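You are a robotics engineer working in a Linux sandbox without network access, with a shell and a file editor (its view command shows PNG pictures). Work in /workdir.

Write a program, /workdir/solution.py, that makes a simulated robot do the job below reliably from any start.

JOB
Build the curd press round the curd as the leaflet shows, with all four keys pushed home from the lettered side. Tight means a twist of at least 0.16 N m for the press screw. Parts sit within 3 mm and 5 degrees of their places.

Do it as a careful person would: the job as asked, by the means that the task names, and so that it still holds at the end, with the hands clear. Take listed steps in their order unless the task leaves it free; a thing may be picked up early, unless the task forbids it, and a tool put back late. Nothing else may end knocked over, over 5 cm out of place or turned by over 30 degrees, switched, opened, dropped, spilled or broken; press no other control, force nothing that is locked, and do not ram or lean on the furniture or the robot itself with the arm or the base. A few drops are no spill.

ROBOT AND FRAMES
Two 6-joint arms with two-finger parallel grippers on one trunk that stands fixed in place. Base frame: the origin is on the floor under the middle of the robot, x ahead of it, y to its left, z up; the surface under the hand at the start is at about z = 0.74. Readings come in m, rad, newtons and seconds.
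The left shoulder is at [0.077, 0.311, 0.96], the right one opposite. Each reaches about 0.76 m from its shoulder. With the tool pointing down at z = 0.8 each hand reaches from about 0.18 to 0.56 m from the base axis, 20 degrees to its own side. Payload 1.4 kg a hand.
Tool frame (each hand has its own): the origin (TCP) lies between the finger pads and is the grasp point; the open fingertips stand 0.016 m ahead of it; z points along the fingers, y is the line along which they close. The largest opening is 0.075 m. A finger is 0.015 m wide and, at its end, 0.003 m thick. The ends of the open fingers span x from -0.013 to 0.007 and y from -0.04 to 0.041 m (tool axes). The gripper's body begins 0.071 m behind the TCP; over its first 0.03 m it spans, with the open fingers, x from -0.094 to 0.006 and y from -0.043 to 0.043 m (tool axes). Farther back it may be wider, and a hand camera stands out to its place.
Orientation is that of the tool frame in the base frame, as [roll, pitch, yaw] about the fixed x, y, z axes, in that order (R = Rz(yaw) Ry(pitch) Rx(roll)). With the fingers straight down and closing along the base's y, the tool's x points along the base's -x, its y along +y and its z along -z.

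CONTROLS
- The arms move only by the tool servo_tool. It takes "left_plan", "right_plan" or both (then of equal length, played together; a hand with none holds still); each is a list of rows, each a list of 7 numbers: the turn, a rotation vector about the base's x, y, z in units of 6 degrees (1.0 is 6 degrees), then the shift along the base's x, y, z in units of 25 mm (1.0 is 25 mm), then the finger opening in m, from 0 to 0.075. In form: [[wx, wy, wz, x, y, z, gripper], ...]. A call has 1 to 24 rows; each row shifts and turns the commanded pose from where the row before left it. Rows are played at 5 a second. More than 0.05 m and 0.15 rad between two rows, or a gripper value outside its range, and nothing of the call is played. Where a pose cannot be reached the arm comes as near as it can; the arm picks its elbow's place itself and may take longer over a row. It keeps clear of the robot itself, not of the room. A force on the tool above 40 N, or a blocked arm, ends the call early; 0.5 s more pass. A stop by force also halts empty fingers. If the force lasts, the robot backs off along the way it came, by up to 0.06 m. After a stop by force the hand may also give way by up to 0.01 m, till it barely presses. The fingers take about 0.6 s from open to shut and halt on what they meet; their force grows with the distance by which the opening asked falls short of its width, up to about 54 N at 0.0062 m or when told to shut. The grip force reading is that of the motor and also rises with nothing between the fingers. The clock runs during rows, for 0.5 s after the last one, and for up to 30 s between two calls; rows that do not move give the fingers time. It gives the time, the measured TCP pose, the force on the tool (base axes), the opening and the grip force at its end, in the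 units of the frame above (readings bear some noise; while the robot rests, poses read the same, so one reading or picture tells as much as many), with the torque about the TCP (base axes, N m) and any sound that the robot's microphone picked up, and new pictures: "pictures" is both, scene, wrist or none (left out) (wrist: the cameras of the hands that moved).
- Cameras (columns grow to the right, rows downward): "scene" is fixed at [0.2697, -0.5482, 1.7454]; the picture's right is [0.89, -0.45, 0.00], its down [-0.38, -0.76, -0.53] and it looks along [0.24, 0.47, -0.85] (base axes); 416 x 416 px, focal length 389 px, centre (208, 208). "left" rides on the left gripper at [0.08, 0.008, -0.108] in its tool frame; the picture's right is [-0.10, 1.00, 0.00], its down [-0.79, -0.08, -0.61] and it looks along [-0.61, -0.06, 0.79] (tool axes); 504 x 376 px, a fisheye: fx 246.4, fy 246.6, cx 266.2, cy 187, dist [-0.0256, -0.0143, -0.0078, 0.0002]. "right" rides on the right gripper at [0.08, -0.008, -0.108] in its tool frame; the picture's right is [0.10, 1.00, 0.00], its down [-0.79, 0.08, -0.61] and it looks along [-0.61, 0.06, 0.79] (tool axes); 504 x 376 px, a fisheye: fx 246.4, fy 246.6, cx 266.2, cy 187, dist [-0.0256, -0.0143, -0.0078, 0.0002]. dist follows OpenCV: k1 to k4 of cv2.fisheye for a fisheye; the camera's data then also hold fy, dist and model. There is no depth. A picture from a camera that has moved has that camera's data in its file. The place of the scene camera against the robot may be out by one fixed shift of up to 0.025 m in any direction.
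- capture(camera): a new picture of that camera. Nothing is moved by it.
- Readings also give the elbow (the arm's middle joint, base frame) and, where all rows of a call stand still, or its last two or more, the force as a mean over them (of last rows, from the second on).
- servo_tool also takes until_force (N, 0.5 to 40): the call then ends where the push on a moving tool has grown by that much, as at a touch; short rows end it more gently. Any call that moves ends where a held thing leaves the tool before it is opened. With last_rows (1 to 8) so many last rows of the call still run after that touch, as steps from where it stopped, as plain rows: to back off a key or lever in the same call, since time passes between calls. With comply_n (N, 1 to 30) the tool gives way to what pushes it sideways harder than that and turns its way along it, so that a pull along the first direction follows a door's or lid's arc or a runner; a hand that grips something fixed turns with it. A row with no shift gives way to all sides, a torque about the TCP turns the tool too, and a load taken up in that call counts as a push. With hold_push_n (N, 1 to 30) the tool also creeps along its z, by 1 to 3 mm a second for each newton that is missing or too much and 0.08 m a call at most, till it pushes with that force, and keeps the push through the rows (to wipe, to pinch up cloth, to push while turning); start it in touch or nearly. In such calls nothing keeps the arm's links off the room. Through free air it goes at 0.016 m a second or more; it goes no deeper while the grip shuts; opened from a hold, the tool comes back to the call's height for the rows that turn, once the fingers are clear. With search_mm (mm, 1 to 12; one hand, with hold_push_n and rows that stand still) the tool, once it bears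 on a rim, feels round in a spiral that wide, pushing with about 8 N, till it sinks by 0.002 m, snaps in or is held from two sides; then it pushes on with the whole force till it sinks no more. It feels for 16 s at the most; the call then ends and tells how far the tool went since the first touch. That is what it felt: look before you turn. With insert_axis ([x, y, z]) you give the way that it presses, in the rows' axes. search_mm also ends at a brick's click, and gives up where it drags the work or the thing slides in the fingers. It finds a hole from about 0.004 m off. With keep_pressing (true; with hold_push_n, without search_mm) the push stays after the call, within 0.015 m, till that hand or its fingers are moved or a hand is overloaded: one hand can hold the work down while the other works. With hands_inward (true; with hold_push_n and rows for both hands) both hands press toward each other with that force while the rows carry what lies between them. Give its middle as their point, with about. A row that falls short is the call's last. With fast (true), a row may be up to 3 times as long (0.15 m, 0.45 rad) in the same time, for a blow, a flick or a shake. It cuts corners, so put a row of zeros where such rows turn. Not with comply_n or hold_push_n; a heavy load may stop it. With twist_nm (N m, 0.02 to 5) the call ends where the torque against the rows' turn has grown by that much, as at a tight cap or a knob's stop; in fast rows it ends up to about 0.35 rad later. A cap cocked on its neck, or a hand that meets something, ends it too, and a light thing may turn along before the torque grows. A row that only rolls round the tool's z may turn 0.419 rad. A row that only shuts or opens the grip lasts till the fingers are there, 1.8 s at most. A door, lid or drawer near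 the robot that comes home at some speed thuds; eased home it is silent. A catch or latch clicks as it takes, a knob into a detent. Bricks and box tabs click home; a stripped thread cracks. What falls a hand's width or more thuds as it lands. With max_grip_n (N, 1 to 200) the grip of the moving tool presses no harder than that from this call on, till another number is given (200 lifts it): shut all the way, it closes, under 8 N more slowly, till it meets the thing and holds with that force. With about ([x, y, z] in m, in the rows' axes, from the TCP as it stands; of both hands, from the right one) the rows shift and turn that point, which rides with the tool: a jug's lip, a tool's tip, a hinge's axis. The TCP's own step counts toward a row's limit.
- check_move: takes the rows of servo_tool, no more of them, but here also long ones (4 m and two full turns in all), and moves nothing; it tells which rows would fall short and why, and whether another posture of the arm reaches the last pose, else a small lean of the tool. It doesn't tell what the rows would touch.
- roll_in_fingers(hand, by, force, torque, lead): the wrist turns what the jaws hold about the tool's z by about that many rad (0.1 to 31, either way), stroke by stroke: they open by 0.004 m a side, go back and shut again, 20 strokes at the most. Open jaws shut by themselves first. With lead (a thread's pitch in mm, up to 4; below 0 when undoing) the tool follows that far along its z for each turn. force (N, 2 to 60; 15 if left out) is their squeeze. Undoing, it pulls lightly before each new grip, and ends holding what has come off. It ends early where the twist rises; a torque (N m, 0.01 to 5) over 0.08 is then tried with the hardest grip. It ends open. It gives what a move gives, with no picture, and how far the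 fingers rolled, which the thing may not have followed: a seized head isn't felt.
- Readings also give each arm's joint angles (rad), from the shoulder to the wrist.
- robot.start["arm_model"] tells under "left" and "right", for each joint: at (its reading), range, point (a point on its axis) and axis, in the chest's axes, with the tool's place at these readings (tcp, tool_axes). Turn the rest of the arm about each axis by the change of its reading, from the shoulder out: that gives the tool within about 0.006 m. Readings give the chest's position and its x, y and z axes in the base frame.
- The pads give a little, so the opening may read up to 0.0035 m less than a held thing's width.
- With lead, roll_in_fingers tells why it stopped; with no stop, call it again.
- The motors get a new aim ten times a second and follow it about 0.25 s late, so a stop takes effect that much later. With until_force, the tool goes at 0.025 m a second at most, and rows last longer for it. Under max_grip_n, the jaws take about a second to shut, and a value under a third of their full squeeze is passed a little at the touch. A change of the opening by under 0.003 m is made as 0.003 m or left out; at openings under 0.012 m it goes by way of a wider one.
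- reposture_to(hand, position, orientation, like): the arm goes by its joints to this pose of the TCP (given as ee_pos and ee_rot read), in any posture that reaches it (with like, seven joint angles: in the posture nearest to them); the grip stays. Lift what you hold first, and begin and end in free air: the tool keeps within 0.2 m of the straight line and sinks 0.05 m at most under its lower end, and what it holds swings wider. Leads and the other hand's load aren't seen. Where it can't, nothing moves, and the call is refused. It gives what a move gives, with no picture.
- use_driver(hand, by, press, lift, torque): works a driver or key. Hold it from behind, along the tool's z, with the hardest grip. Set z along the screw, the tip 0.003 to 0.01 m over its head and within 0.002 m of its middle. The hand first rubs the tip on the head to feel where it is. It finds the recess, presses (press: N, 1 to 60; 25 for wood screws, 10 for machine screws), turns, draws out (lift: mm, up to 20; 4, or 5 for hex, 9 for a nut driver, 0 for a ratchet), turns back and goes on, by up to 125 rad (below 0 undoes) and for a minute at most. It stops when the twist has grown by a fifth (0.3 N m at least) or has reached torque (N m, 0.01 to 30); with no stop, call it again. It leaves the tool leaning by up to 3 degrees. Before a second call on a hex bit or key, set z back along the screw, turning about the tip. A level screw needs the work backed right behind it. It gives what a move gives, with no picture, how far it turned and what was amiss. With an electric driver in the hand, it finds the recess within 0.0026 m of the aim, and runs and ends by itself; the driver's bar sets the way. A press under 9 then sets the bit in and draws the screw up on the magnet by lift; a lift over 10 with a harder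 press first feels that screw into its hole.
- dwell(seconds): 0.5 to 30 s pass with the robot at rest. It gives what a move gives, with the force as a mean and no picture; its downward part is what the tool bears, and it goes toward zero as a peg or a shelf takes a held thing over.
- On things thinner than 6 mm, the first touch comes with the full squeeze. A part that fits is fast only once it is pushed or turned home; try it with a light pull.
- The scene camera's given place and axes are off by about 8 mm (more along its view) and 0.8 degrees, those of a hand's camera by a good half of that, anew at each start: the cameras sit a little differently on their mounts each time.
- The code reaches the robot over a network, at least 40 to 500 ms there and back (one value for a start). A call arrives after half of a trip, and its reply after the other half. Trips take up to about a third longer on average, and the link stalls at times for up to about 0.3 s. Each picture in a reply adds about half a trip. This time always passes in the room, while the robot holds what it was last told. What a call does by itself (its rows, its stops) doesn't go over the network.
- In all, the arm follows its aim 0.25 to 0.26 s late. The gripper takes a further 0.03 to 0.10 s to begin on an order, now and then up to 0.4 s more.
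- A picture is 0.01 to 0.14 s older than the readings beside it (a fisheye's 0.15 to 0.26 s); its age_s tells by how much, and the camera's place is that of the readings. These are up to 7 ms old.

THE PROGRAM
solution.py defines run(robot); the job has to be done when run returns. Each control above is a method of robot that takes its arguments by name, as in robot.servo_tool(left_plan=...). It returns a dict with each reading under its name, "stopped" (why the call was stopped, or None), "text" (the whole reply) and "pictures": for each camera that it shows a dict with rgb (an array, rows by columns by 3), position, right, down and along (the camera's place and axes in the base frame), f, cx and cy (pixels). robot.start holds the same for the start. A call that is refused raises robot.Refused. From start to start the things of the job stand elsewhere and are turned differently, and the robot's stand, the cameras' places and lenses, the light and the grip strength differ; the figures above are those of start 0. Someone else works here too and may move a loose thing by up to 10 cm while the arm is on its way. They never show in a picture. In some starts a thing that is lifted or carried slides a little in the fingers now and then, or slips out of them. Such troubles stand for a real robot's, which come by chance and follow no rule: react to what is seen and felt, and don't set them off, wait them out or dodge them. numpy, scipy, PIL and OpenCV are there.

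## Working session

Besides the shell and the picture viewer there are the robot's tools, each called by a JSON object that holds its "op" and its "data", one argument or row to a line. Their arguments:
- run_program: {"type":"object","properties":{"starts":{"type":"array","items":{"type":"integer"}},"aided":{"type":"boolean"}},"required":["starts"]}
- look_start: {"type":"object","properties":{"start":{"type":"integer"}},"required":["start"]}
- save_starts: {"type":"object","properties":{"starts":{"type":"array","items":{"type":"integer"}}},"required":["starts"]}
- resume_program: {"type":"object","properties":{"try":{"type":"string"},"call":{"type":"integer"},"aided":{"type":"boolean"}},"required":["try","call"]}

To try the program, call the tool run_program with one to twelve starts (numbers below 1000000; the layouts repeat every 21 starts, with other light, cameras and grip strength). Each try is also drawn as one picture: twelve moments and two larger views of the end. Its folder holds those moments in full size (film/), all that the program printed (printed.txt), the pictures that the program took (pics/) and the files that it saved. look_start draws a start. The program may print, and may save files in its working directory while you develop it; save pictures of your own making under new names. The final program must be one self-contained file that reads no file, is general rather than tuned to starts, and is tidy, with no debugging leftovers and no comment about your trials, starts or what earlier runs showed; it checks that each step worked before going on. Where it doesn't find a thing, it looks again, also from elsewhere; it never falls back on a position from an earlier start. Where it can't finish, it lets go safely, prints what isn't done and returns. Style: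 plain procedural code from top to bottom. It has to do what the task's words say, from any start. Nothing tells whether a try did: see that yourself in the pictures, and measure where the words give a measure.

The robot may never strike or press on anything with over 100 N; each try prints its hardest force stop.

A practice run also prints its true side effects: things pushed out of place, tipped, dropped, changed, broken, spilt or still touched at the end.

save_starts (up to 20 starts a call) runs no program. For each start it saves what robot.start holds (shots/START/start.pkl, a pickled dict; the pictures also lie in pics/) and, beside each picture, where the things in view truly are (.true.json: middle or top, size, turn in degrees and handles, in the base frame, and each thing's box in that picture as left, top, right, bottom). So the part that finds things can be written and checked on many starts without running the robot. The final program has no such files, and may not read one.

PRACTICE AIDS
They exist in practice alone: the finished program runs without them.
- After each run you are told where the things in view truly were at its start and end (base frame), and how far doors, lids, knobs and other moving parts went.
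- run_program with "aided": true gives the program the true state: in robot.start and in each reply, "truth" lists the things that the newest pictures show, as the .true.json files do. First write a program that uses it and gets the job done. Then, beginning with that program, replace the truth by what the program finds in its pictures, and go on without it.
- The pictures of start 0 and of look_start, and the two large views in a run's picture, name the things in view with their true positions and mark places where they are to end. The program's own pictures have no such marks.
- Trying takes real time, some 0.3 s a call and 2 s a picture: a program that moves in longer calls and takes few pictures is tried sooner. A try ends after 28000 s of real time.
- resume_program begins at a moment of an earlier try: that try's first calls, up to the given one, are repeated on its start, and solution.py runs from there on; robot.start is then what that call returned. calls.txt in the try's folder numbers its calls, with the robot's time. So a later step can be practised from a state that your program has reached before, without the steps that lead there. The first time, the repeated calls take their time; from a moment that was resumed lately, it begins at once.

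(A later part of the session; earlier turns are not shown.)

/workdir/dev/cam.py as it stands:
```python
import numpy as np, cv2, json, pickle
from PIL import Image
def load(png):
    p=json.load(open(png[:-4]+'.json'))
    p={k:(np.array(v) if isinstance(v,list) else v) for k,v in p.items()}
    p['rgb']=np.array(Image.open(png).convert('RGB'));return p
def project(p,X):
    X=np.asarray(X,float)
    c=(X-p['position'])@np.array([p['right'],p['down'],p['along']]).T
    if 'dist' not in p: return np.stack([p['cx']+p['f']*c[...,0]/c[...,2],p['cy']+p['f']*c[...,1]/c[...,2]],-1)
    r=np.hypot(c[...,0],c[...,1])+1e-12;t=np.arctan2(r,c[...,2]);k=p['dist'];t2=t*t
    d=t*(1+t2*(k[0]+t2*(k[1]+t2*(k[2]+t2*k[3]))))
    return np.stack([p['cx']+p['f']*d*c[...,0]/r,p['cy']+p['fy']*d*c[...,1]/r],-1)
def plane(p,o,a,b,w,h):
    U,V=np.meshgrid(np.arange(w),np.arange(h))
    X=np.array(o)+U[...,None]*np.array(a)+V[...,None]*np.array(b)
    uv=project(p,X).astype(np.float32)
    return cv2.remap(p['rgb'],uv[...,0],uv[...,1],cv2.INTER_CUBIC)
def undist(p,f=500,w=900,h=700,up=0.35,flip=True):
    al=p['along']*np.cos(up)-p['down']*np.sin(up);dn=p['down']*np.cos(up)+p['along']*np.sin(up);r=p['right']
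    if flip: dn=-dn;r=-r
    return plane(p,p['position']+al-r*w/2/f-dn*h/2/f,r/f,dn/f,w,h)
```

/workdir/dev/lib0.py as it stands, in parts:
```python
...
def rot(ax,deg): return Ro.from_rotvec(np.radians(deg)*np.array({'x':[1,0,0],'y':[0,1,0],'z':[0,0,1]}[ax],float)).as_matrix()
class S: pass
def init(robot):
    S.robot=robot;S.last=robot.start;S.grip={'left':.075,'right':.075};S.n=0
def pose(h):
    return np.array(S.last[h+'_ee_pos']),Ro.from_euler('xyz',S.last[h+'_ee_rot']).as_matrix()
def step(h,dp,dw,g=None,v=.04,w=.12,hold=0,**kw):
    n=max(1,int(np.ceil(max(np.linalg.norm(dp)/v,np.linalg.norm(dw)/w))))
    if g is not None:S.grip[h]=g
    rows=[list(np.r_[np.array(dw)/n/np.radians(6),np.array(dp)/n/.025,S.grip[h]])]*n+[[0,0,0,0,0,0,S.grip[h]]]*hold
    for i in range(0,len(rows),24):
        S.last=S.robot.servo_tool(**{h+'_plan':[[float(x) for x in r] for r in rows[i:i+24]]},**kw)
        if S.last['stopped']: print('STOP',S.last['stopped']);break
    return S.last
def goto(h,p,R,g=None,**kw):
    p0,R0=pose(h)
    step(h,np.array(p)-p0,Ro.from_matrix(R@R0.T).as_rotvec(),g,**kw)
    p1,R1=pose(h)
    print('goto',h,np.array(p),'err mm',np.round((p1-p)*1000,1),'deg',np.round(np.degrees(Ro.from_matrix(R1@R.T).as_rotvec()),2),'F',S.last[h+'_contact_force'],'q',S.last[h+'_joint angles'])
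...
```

{"op": "run_program", "data": {
  "starts": [0],
  "aided": true
}}

```text
start 0: the program ran to its end; ended at 68 s after 51 calls; force stops 0; side effects: none; picture: runs/004_start0/film.png
truly, at the start (base frame, m): press base middle [0.459, -0.004, 0.762], turned -20.0 degrees; drain plate middle [0.423, 0.424, 0.755], turned -87.0 degrees; curd block middle [0.325, 0.465, 0.77], turned 42.0 degrees; grooved board middle [0.546, 0.411, 0.787], turned -87.0 degrees; end board middle [0.554, 0.256, 0.781], turned -87.0 degrees; press upright middle [0.484, -0.261, 0.763], turned 99.0 degrees; grooved board middle [0.491, 0.408, 0.787], turned -87.0 degrees; end board middle [0.5, 0.253, 0.781], turned -87.0 degrees; press upright middle [0.433, -0.254, 0.763], turned 99.0 degrees; long key middle [0.368, -0.167, 0.758], turned -97.0 degrees; long key middle [0.362, -0.217, 0.758], turned -97.0 degrees; short key middle [0.333, -0.263, 0.758], turned -97.0 degrees; short key middle [0.327, -0.313, 0.758], turned -97.0 degrees; press follower middle [0.406, 0.301, 0.765], turned -87.0 degrees; thrust pad middle [0.352, 0.25, 0.759], turned -32.0 degrees; press beam middle [0.552, -0.352, 0.761], turned 68.0 degrees
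truly, at the end (base frame, m): press base middle [0.459, -0.004, 0.762], turned -20.0 degrees; drain plate middle [0.423, 0.424, 0.755], turned -87.0 degrees; curd block middle [0.325, 0.465, 0.77], turned 42.0 degrees; grooved board middle [0.546, 0.411, 0.787], turned -87.0 degrees; end board middle [0.554, 0.256, 0.781], turned -87.0 degrees; press upright middle [0.484, -0.261, 0.763], turned 99.0 degrees; grooved board middle [0.491, 0.408, 0.787], turned -87.0 degrees; end board middle [0.5, 0.253, 0.781], turned -87.0 degrees; press upright middle [0.433, -0.254, 0.763], turned 99.0 degrees; long key middle [0.368, -0.167, 0.758], turned -97.0 degrees; long key middle [0.362, -0.217, 0.758], turned -97.0 degrees; short key middle [0.333, -0.263, 0.758], turned -97.0 degrees; short key middle [0.327, -0.313, 0.758], turned -97.0 degrees; press follower middle [0.406, 0.301, 0.765], turned -87.0 degrees; thrust pad middle [0.352, 0.25, 0.759], turned -32.0 degrees; press beam middle [0.552, -0.352, 0.761], turned 68.0 degrees
err mm [-0.3 -0.6 -0.8] deg [ 0.08 -0.22  0.13] F [-1.1, 1.1, -0.6] q [0.333, 0.195, 0.0, 1.894, 1.047, 1.573, -1.065]
goto right [ 0.4263 -0.0737  0.8552] err mm [-0.2 -3.1  3. ] deg [-0.4  -0.11 -0.43] F [-3.0, -3.3, -1.1] q [0.532, 0.541, 0.0, 1.62, 0.675, 1.41, -0.485]
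goto right [ 0.3742 -0.0361  0.827 ] err mm [ 0.2  1.1 -1.1] deg [-0.04  0.22 -0.05] F [1.0, -0.2, 0.7] q [0.681, 0.532, 0.0, 1.772, 0.538, 1.393, -0.513]
goto right [ 0.38 -0.02  0.85] err mm [-0.9  3.2  1.7] deg [ 0.21 -0.69  0.61] F [-3.4, -1.5, -0.3] q [0.665, 0.808, 0.0, 1.203, 1.119, 1.574, 0.654]
goto right [ 0.38 -0.02  0.93] err mm [-1.8  0.5 -6.5] deg [-0.72  0.69 -0.2 ] F [-0.1, 0.4, -1.2] q [0.66, 0.808, 0.0, 0.922, 1.431, 1.573, 0.663]
goto right [ 0.3  -0.35  0.97] err mm [ 0.  -3.9  3.6] deg [-0.21 -0.23 -0.32] F [-2.5, 1.6, -1.9] q [-0.187, 0.061, 0.0, 1.787, 1.29, 1.574, -0.182]
goto left [0.35 0.46 0.86] err mm [-3.1 -0.3  1.7] deg [ 0.02  0.69 -0.09] F [-2.2, -0.5, -0.4] q [-0.447, 0.457, 0.0, 1.744, 0.951, 1.576, -0.449]
goto left [0.44 0.42 0.84] err mm [4.6 0.4 0.4] deg [ 0.32 -1.37  0.1 ] F [-2.8, -0.5, -0.5] q [-0.274, 0.74, 0.0, 1.365, 1.012, 1.569, -0.274]
goto left [0.4871 0.41   0.8683] err mm [-2.7  0.1 -2.2] deg [-0.2   1.42  0.04] F [2.5, 2.4, 0.6] q [-0.253, 0.653, 0.0, 1.396, 0.862, 1.51, -0.244]
goto left [0.5071 0.26   0.8683] err mm [ 1.5 -2.1  2.3] deg [-0.37 -1.21 -0.31] F [-2.5, 0.1, -0.8] q [0.093, 0.649, 0.0, 1.388, 0.822, 1.59, 0.086]
goto left [0.39 0.28 0.83] err mm [ 0.6  2.1 -3.8] deg [0.38 0.92 0.09] F [3.2, 0.2, -0.7] q [0.051, 0.545, 0.0, 1.763, 0.85, 1.578, 0.052]
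goto left [0.45 0.28 0.92] err mm [ 0.5 -0.5  3. ] deg [ 0.03 -0.92  0.03] F [-3.3, -0.5, -1.0] q [0.047, 0.648, 0.0, 1.19, 1.288, 1.573, 0.047]
goto left [0.5058 0.4314 0.8889] err mm [-2.2  0.6  0.7] deg [0.87 0.22 0.31] F [-3.6, -1.2, -1.1] q [-0.251, 0.806, 0.0, 1.037, 1.279, 1.414, -1.468]
goto left [0.4441 0.2963 0.9185] err mm [ 0.3  2.  -4.6] deg [-0.43  0.6  -0.29] F [10.3, 1.1, 1.1] q [0.037, 0.461, 0.0, 1.497, 1.127, 1.401, -1.185]
goto left [0.4595 0.0789 0.8646] err mm [-1.1 -0.5  2.6] deg [ 0.23 -0.64  0.03] F [-3.2, 1.7, 0.4] q [0.487, 0.644, 0.0, 1.412, 0.813, 1.347, -0.703]
goto left [0.4    0.0854 0.8344] err mm [ 0.2 -0.2 -2.7] deg [0.19 0.55 0.56] F [2.5, -0.6, 0.0] q [0.496, 0.511, 0.0, 1.782, 0.637, 1.19, -1.023]
goto left [0.3  0.35 0.97] err mm [-0.8 -3.9  1.8] deg [-0.32 -0.51 -1.01] F [0.7, -1.8, -3.6] q [-0.162, 0.051, 0.0, 1.805, 1.278, 1.564, -0.18]
```

```bash
cd /workdir; python3 - <<'EOF'
import sys;sys.path.insert(0,'dev')
from cam import *
import glob
F=[f for f in sorted(glob.glob('runs/004_start0/pics/0*.png'))[3:] if 'scene' not in f]
print(F)
ims=[np.rot90(load(f)['rgb'],2)[100:] for f in F]
ims=[cv2.resize(i,None,fx=1.33,fy=1.33,interpolation=cv2.INTER_CUBIC) for i in ims]
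Image.fromarray(np.vstack([np.hstack(ims[i:i+3]) for i in (0,3,6,9)])).save('tmp/a.png')
Image.fromarray(np.vstack([np.hstack(ims[i:i+3]) for i in (12,15,18,21)])).save('tmp/b.png')
EOF
```

```text
['runs/004_start0/pics/002_right.png', 'runs/004_start0/pics/004_right.png', 'runs/004_start0/pics/007_right.png', 'runs/004_start0/pics/009_right.png', 'runs/004_start0/pics/011_right.png', 'runs/004_start0/pics/014_right.png', 'runs/004_start0/pics/016_right.png', 'runs/004_start0/pics/019_right.png', 'runs/004_start0/pics/021_right.png', 'runs/004_start0/pics/023_right.png', 'runs/004_start0/pics/026_right.png', 'runs/004_start0/pics/028_right.png', 'runs/004_start0/pics/031_right.png', 'runs/004_start0/pics/033_right.png', 'runs/004_start0/pics/037_left.png', 'runs/004_start0/pics/039_left.png', 'runs/004_start0/pics/042_left.png', 'runs/004_start0/pics/044_left.png', 'runs/004_start0/pics/046_left.png', 'runs/004_start0/pics/049_left.png', 'runs/004_start0/pics/052_left.png', 'runs/004_start0/pics/054_left.png', 'runs/004_start0/pics/057_left.png', 'runs/004_start0/pics/059_left.png']
```

View /workdir/tmp/a.png

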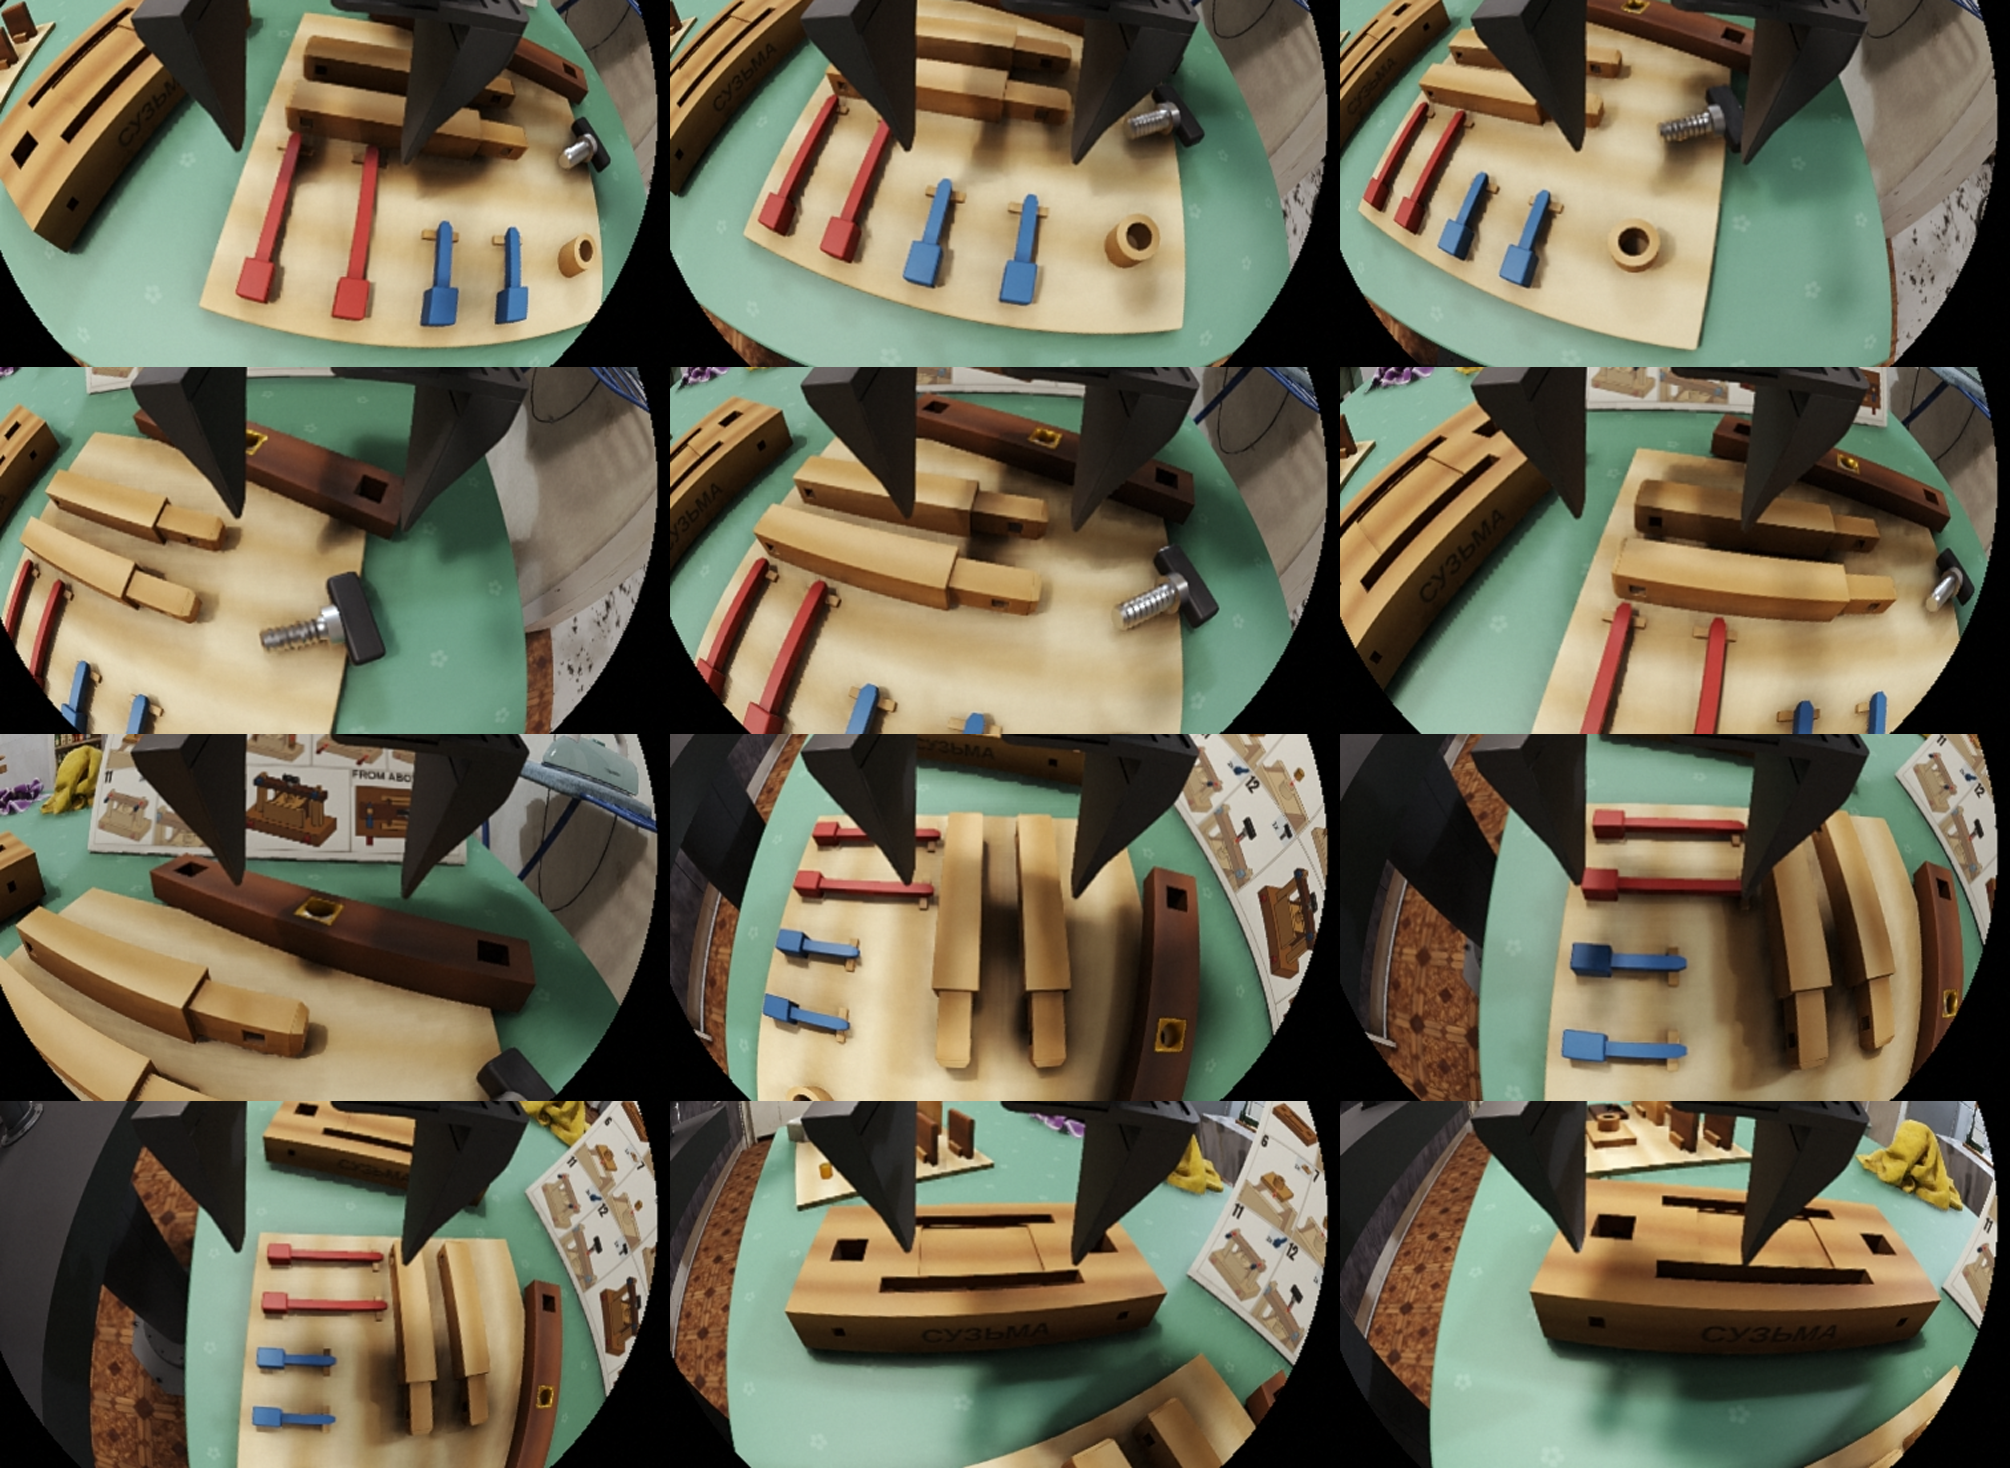

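View /workdir/tmp/b.png

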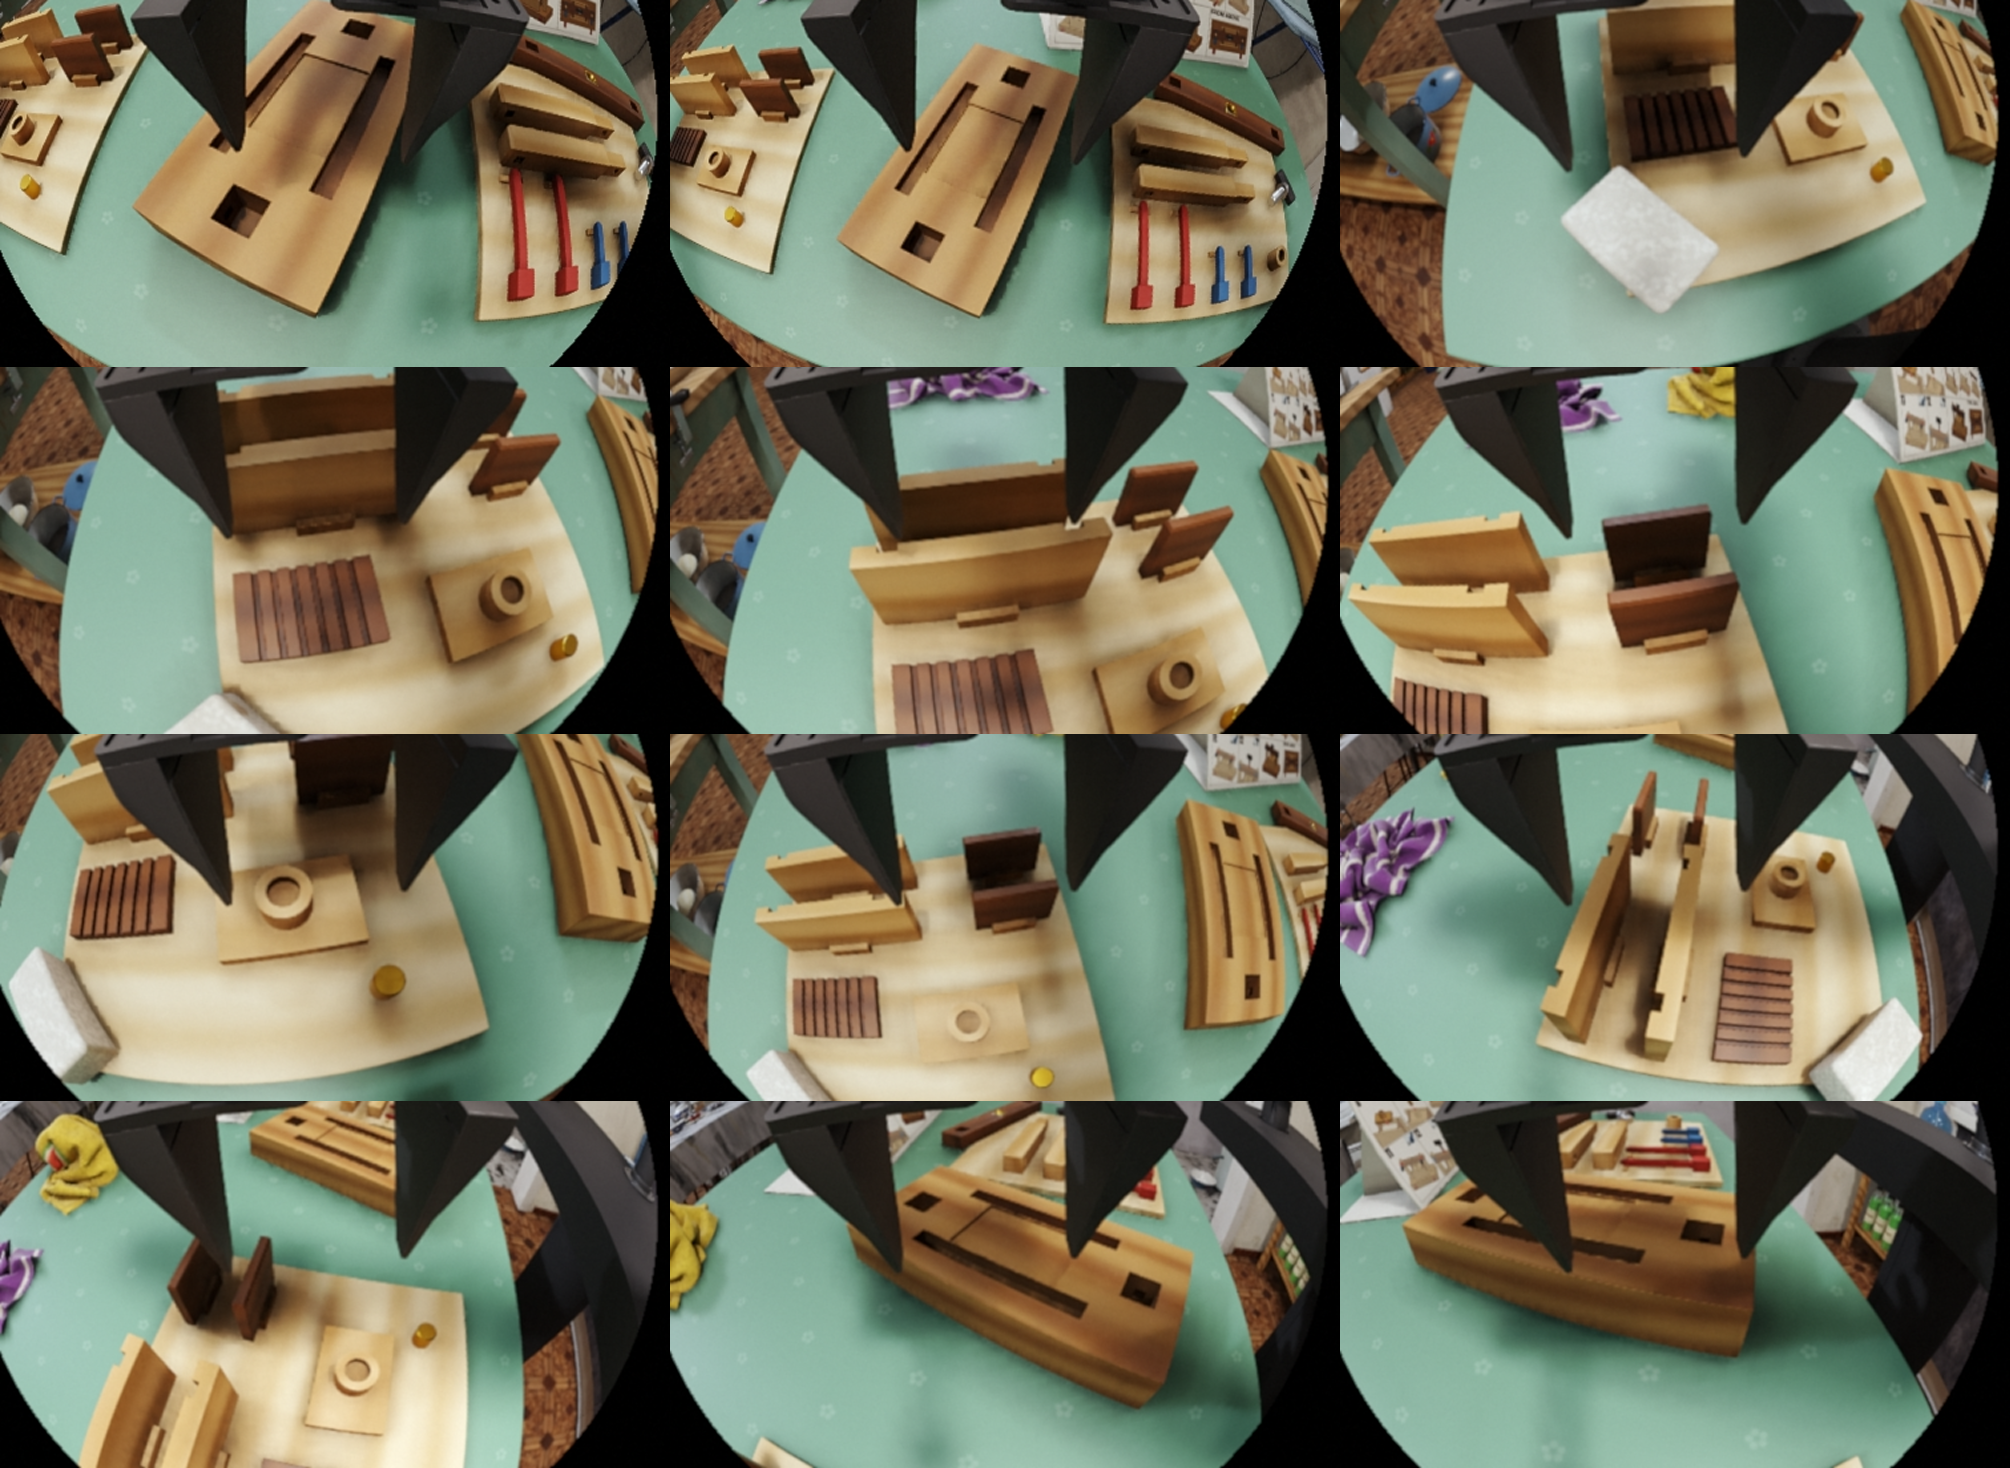

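```bash
cd /workdir
cat > dev/kin.py <<'EOF'
import numpy as np
from scipy.spatial.transform import Rotation as Ro
DOWN=np.array([[-1.,0,0],[0,1,0],[0,0,-1]])
def rx(a): c,s=np.cos(a),np.sin(a);return np.array([[1,0,0],[0,c,-s],[0,s,c]])
def ry(a): c,s=np.cos(a),np.sin(a);return np.array([[c,0,s],[0,1,0],[-s,0,c]])
def rz(a): c,s=np.cos(a),np.sin(a);return np.array([[c,-s,0],[s,c,0],[0,0,1]])
LO=np.array([-2.583,-1.536,.035,-1.536,.035,-2.059]);HI=np.array([3.019,2.059,3.054,1.536,3.107,2.059])
def fk(h,q):
    s=1 if h=='left' else -1
    R=rz(-s*q[0]);p=np.array([.06,.3*s,.96])+R@[.02,0,0]
    R=R@ry(q[1]);p=p+R@[0,0,.264]
    R=R@ry(q[2]-np.pi/2);p=p+R@[.245,0,.06]
    R=R@ry(q[3]-np.pi/2);p=p+R@[0,0,-.074]
    R=R@rx(s*(q[4]-np.pi/2))@rz(s*q[5])@DOWN
    return p+R@[.044,0,.1663],R
def ik(h,p,R):
    s=1 if h=='left' else -1
    W=np.array(p)-R@[.044,0,.1663]-[.06,.3*s,.96]
    a=np.arctan2(W[1],W[0]);M=rz(-a)@R@DOWN
    th=np.arctan2(M[0,2],M[2,2]);b=np.arcsin(-M[1,2]);c=np.arctan2(M[1,0],M[1,1])
    x=np.hypot(W[0],W[1])-.02+.074*np.sin(th);z=W[2]+.074*np.cos(th)
    L1=.264;L2=np.hypot(.245,.06);d=np.hypot(x,z)
    ce=(d*d-L1*L1-L2*L2)/(2*L1*L2)
    if ce>1: return None
    e=np.arccos(ce)
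    q1=np.arctan2(x,z)-np.arctan2(L2*np.sin(e),L1+L2*np.cos(e))
    q2=e+np.arctan2(.06,.245)
    return np.array([-s*a,q1,q2,th-q1-q2+np.pi,s*b+np.pi/2,s*c])
def margin(h,p,R):
    q=ik(h,p,R)
    if q is None: return -1
    lo=LO.copy();lo[2]=.24
    return min((q-lo).min(),(HI-q).min())
if __name__=='__main__':
    np.set_printoptions(precision=3,suppress=True,linewidth=200)
    print(fk('right',[0.532, 0.541, 1.62, 0.675, 1.41, -0.485]),fk('left',[0.496, 0.511, 1.782, 0.637, 1.19, -1.023]))
    print(ik('right',*fk('right',[0.532, 0.541, 1.62, 0.675, 1.41, -0.485])),ik('left',*fk('left',[0.496, 0.511, 1.782, 0.637, 1.19, -1.023])))
    for tilt in (0,10,20,30,45,60):
        print('tilt',tilt,end=': ')
        for z in (.76,.8,.85,.9,.93,.96,1.0,1.05):
            ok=[r for r in np.arange(.1,.8,.005) if margin('right',[.06+r,-.3,z],ry(-np.radians(tilt))@DOWN)>.05]
            print(f'z{z}:{min(ok):.2f}-{max(ok):.3f}',end=' ')
        print()
EOF
python3 dev/kin.py
cat dev/lib0.py > solution.py; cat >> solution.py <<'EOF'
def run(robot):
    init(robot)
    h='right'
    R=rot('z',20)@DOWN
    goto(h,[.42,-.1,.88],R,hold=2)
    t=time.time()
    def tst(dp,dw=(0,0,0),**kw):
        p0,R0=pose(h);q0=np.array(S.last[h+'_joint angles'])
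        step(h,np.array(dp)/1000,np.radians(dw),**kw)
        p1,R1=pose(h)
        print(dp,dw,'->',np.round((p1-p0)*1000,1),np.round(np.degrees(Ro.from_matrix(R1@R0.T).as_rotvec()),2),'F',S.last[h+'_contact_force'],np.round(1000*(np.array(S.last[h+'_joint angles'])-q0)))
    for ax in range(3):
        for d in (1,1,1,1,1,-1,-1,-1,-1,-1,3,3,-3,-3,0):
            v=[0,0,0];v[ax]=d;tst(v)
    for ax in range(3):
        for d in (1,1,1,-1,-1,-1):
            v=[0,0,0];v[ax]=d;tst([0,0,0],v)
    for i in range(2):
        tst([0,0,20],hold=3);tst([0,0,-20],hold=3);tst([0,0,0],hold=10)
    print(time.time()-t)
    t=time.time()
    for i in range(5): robot.capture(camera='right')
    print(time.time()-t)
EOF
```

```text
(array([ 0.426, -0.077,  0.858]), array([[-0.474, -0.863,  0.175],
       [-0.813,  0.505,  0.289],
       [-0.337, -0.005, -0.941]])) (array([0.4  , 0.085, 0.832]), array([[-0.012,  1.   , -0.005],
       [ 0.908,  0.009, -0.42 ],
       [-0.42 , -0.01 , -0.908]]))
[ 0.532  0.541  1.62   0.675  1.41  -0.485] [ 0.496  0.511  1.782  0.637  1.19  -1.023]
tilt 0: z0.76:0.10-0.490 z0.8:0.10-0.485 z0.85:0.10-0.470 z0.9:0.10-0.445 z0.93:0.10-0.425 z0.96:0.10-0.395 z1.0:0.12-0.330 Traceback (most recent call last):
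  File "/workdir/dev/kin.py", line 42, in <module>
    print(f'z{z}:{min(ok):.2f}-{max(ok):.3f}',end=' ')
                  ~~~^^^^
ValueError: min() iterable argument is empty
```

{"op": "run_program", "data": {
  "starts": [0]
}}

```text
start 0: the program ran to its end; ended at 85 s after 75 calls; force stops 0; side effects: none; picture: runs/005_start0/film.png
truly, at the start (base frame, m): press base middle [0.459, -0.004, 0.762], turned -20.0 degrees; drain plate middle [0.423, 0.424, 0.755], turned -87.0 degrees; curd block middle [0.325, 0.465, 0.77], turned 42.0 degrees; grooved board middle [0.546, 0.411, 0.787], turned -87.0 degrees; end board middle [0.554, 0.256, 0.781], turned -87.0 degrees; press upright middle [0.484, -0.261, 0.763], turned 99.0 degrees; grooved board middle [0.491, 0.408, 0.787], turned -87.0 degrees; end board middle [0.5, 0.253, 0.781], turned -87.0 degrees; press upright middle [0.433, -0.254, 0.763], turned 99.0 degrees; long key middle [0.368, -0.167, 0.758], turned -97.0 degrees; long key middle [0.362, -0.217, 0.758], turned -97.0 degrees; short key middle [0.333, -0.263, 0.758], turned -97.0 degrees; short key middle [0.327, -0.313, 0.758], turned -97.0 degrees; press follower middle [0.406, 0.301, 0.765], turned -87.0 degrees; thrust pad middle [0.352, 0.25, 0.759], turned -32.0 degrees; press beam middle [0.552, -0.352, 0.761], turned 68.0 degrees
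truly, at the end (base frame, m): press base middle [0.459, -0.004, 0.762], turned -20.0 degrees; drain plate middle [0.423, 0.424, 0.755], turned -87.0 degrees; curd block middle [0.325, 0.465, 0.77], turned 42.0 degrees; grooved board middle [0.546, 0.411, 0.787], turned -87.0 degrees; end board middle [0.554, 0.256, 0.781], turned -87.0 degrees; press upright middle [0.484, -0.261, 0.763], turned 99.0 degrees; grooved board middle [0.491, 0.408, 0.787], turned -87.0 degrees; end board middle [0.5, 0.253, 0.781], turned -87.0 degrees; press upright middle [0.433, -0.254, 0.763], turned 99.0 degrees; long key middle [0.368, -0.167, 0.758], turned -97.0 degrees; long key middle [0.362, -0.217, 0.758], turned -97.0 degrees; short key middle [0.333, -0.263, 0.758], turned -97.0 degrees; short key middle [0.327, -0.313, 0.758], turned -97.0 degrees; press follower middle [0.406, 0.301, 0.765], turned -87.0 degrees; thrust pad middle [0.352, 0.25, 0.759], turned -32.0 degrees; press beam middle [0.552, -0.352, 0.761], turned 68.0 degrees
0.3 -0.6 -1.2] [ 0.87  0.13 -0.11] F [3.0, 0.8, 0.2] [ -7.  -3.   0.  10. -11. -17.  -5.]
[0, 0, 0] [-1, 0, 0] -> [-0.3 -0.1  0. ] [-0.31  0.01 -0.  ] F [1.6, 1.1, 0.0] [ 4.  0.  0. -1.  2.  7.  1.]
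[0, 0, 0] [-1, 0, 0] -> [1.1 0.4 4.4] [-0.81 -0.29  0.11] F [-10.1, -5.6, -1.9] [  3.   5.   0. -28.  26.  14.   2.]
[0, 0, 0] [-1, 0, 0] -> [-0.2  0.5  0.1] [-0.55 -0.32 -0.  ] F [-3.5, -2.4, -0.3] [ 6.  0.  0.  0. -2. 10.  5.]
[0, 0, 0] [0, 1, 0] -> [-0.4 -1.8  0.4] [-0.34  1.28 -0.12] F [-12.7, -5.4, -2.0] [ -4.  19.   0. -32.  33.  -3.  -1.]
[0, 0, 0] [0, 1, 0] -> [ 0.5  0.8 -0.6] [-0.14  0.56 -0.12] F [-12.8, -5.9, -1.6] [ -2.  18.   0. -24.  18.  -4.   0.]
[0, 0, 0] [0, 1, 0] -> [-0.2  1.   0.2] [0.01 0.98 0.39] F [-6.8, -4.3, -0.5] [  0.  21.   0. -35.  31.  -7.  -7.]
[0, 0, 0] [0, -1, 0] -> [ 0.  -0.1 -2.4] [-0.24 -0.33  0.01] F [10.0, 4.3, 0.3] [  4.  -4.   0.  14. -14.   5.   1.]
[0, 0, 0] [0, -1, 0] -> [-1.  -0.2 -0.4] [-0.   -0.49  0.12] F [2.9, 0.9, 1.2] [  2. -14.   0.  28. -21.   6.   2.]
[0, 0, 0] [0, -1, 0] -> [ 0.1 -0.4 -1.1] [ 0.21 -1.08  0.  ] F [3.2, 1.1, -0.3] [  0. -23.   0.  38. -35.   5.   0.]
[0, 0, 0] [0, 0, 1] -> [0.8 0.  1.9] [ 0.09 -0.09  0.4 ] F [9.8, 5.0, 1.1] [ 0.  0.  0. -7.  6.  0. -7.]
[0, 0, 0] [0, 0, 1] -> [ 0.1  0.  -1.1] [-0.12 -0.17  0.8 ] F [5.0, 2.1, 1.1] [  3.  -1.   0.   5.  -7.   2. -12.]
[0, 0, 0] [0, 0, 1] -> [-0.5  0.3 -0.2] [-0.16 -0.06  1.32] F [2.2, 0.2, 0.0] [  5.   1.   0.   0.   1.   5. -16.]
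[0, 0, 0] [0, 0, -1] -> [-0.8  0.3 -0.2] [-0.07  0.16 -0.4 ] F [-8.2, -4.5, -1.6] [ 0.  0.  0. -1.  2.  0.  7.]
[0, 0, 0] [0, 0, -1] -> [ 0.4 -0.5 -0.2] [ 0.12 -0.14 -1.26] F [-2.6, -0.7, -1.3] [-5. -3.  0.  7. -5. -4. 18.]
[0, 0, 0] [0, 0, -1] -> [-1.1  0.4 -0.1] [-0.25  0.15 -0.8 ] F [-11.3, -6.3, -3.2] [ 4.  2.  0.  0.  3.  4. 14.]
[0, 0, 20] (0, 0, 0) -> [ 1.3 -0.2 18.2] [-0.07 -0.15  0.  ] F [0.5, 1.2, -0.5] [ -4.  -4.   0. -68.  70.   2.   0.]
[0, 0, -20] (0, 0, 0) -> [  1.3   0.8 -13.8] [ 0.29 -0.44 -0.06] F [0.8, 0.1, 1.0] [  0.   0.   0.  54. -64.   0.   1.]
[0, 0, 0] (0, 0, 0) -> [-0.1  0.  -0.1] [0. 0. 0.] F [2.1, 0.6, 1.1] [0. 0. 0. 0. 0. 0. 0.]
[0, 0, 20] (0, 0, 0) -> [-0.8 -0.5 14. ] [-0.18  0.48 -0.  ] F [-0.1, -0.7, -0.8] [  0.   0.   0. -54.  63.   0.  -1.]
[0, 0, -20] (0, 0, 0) -> [  0.1  -0.1 -14.7] [ 0.1  -0.27 -0.  ] F [1.7, 0.4, 1.0] [  0.   0.   0.  57. -63.   0.   1.]
[0, 0, 0] (0, 0, 0) -> [-0.1  0.   0. ] [0. 0. 0.] F [1.4, 0.1, 1.2] [0. 0. 0. 0. 0. 0. 0.]
158.5340178012848
13.686872959136963
```

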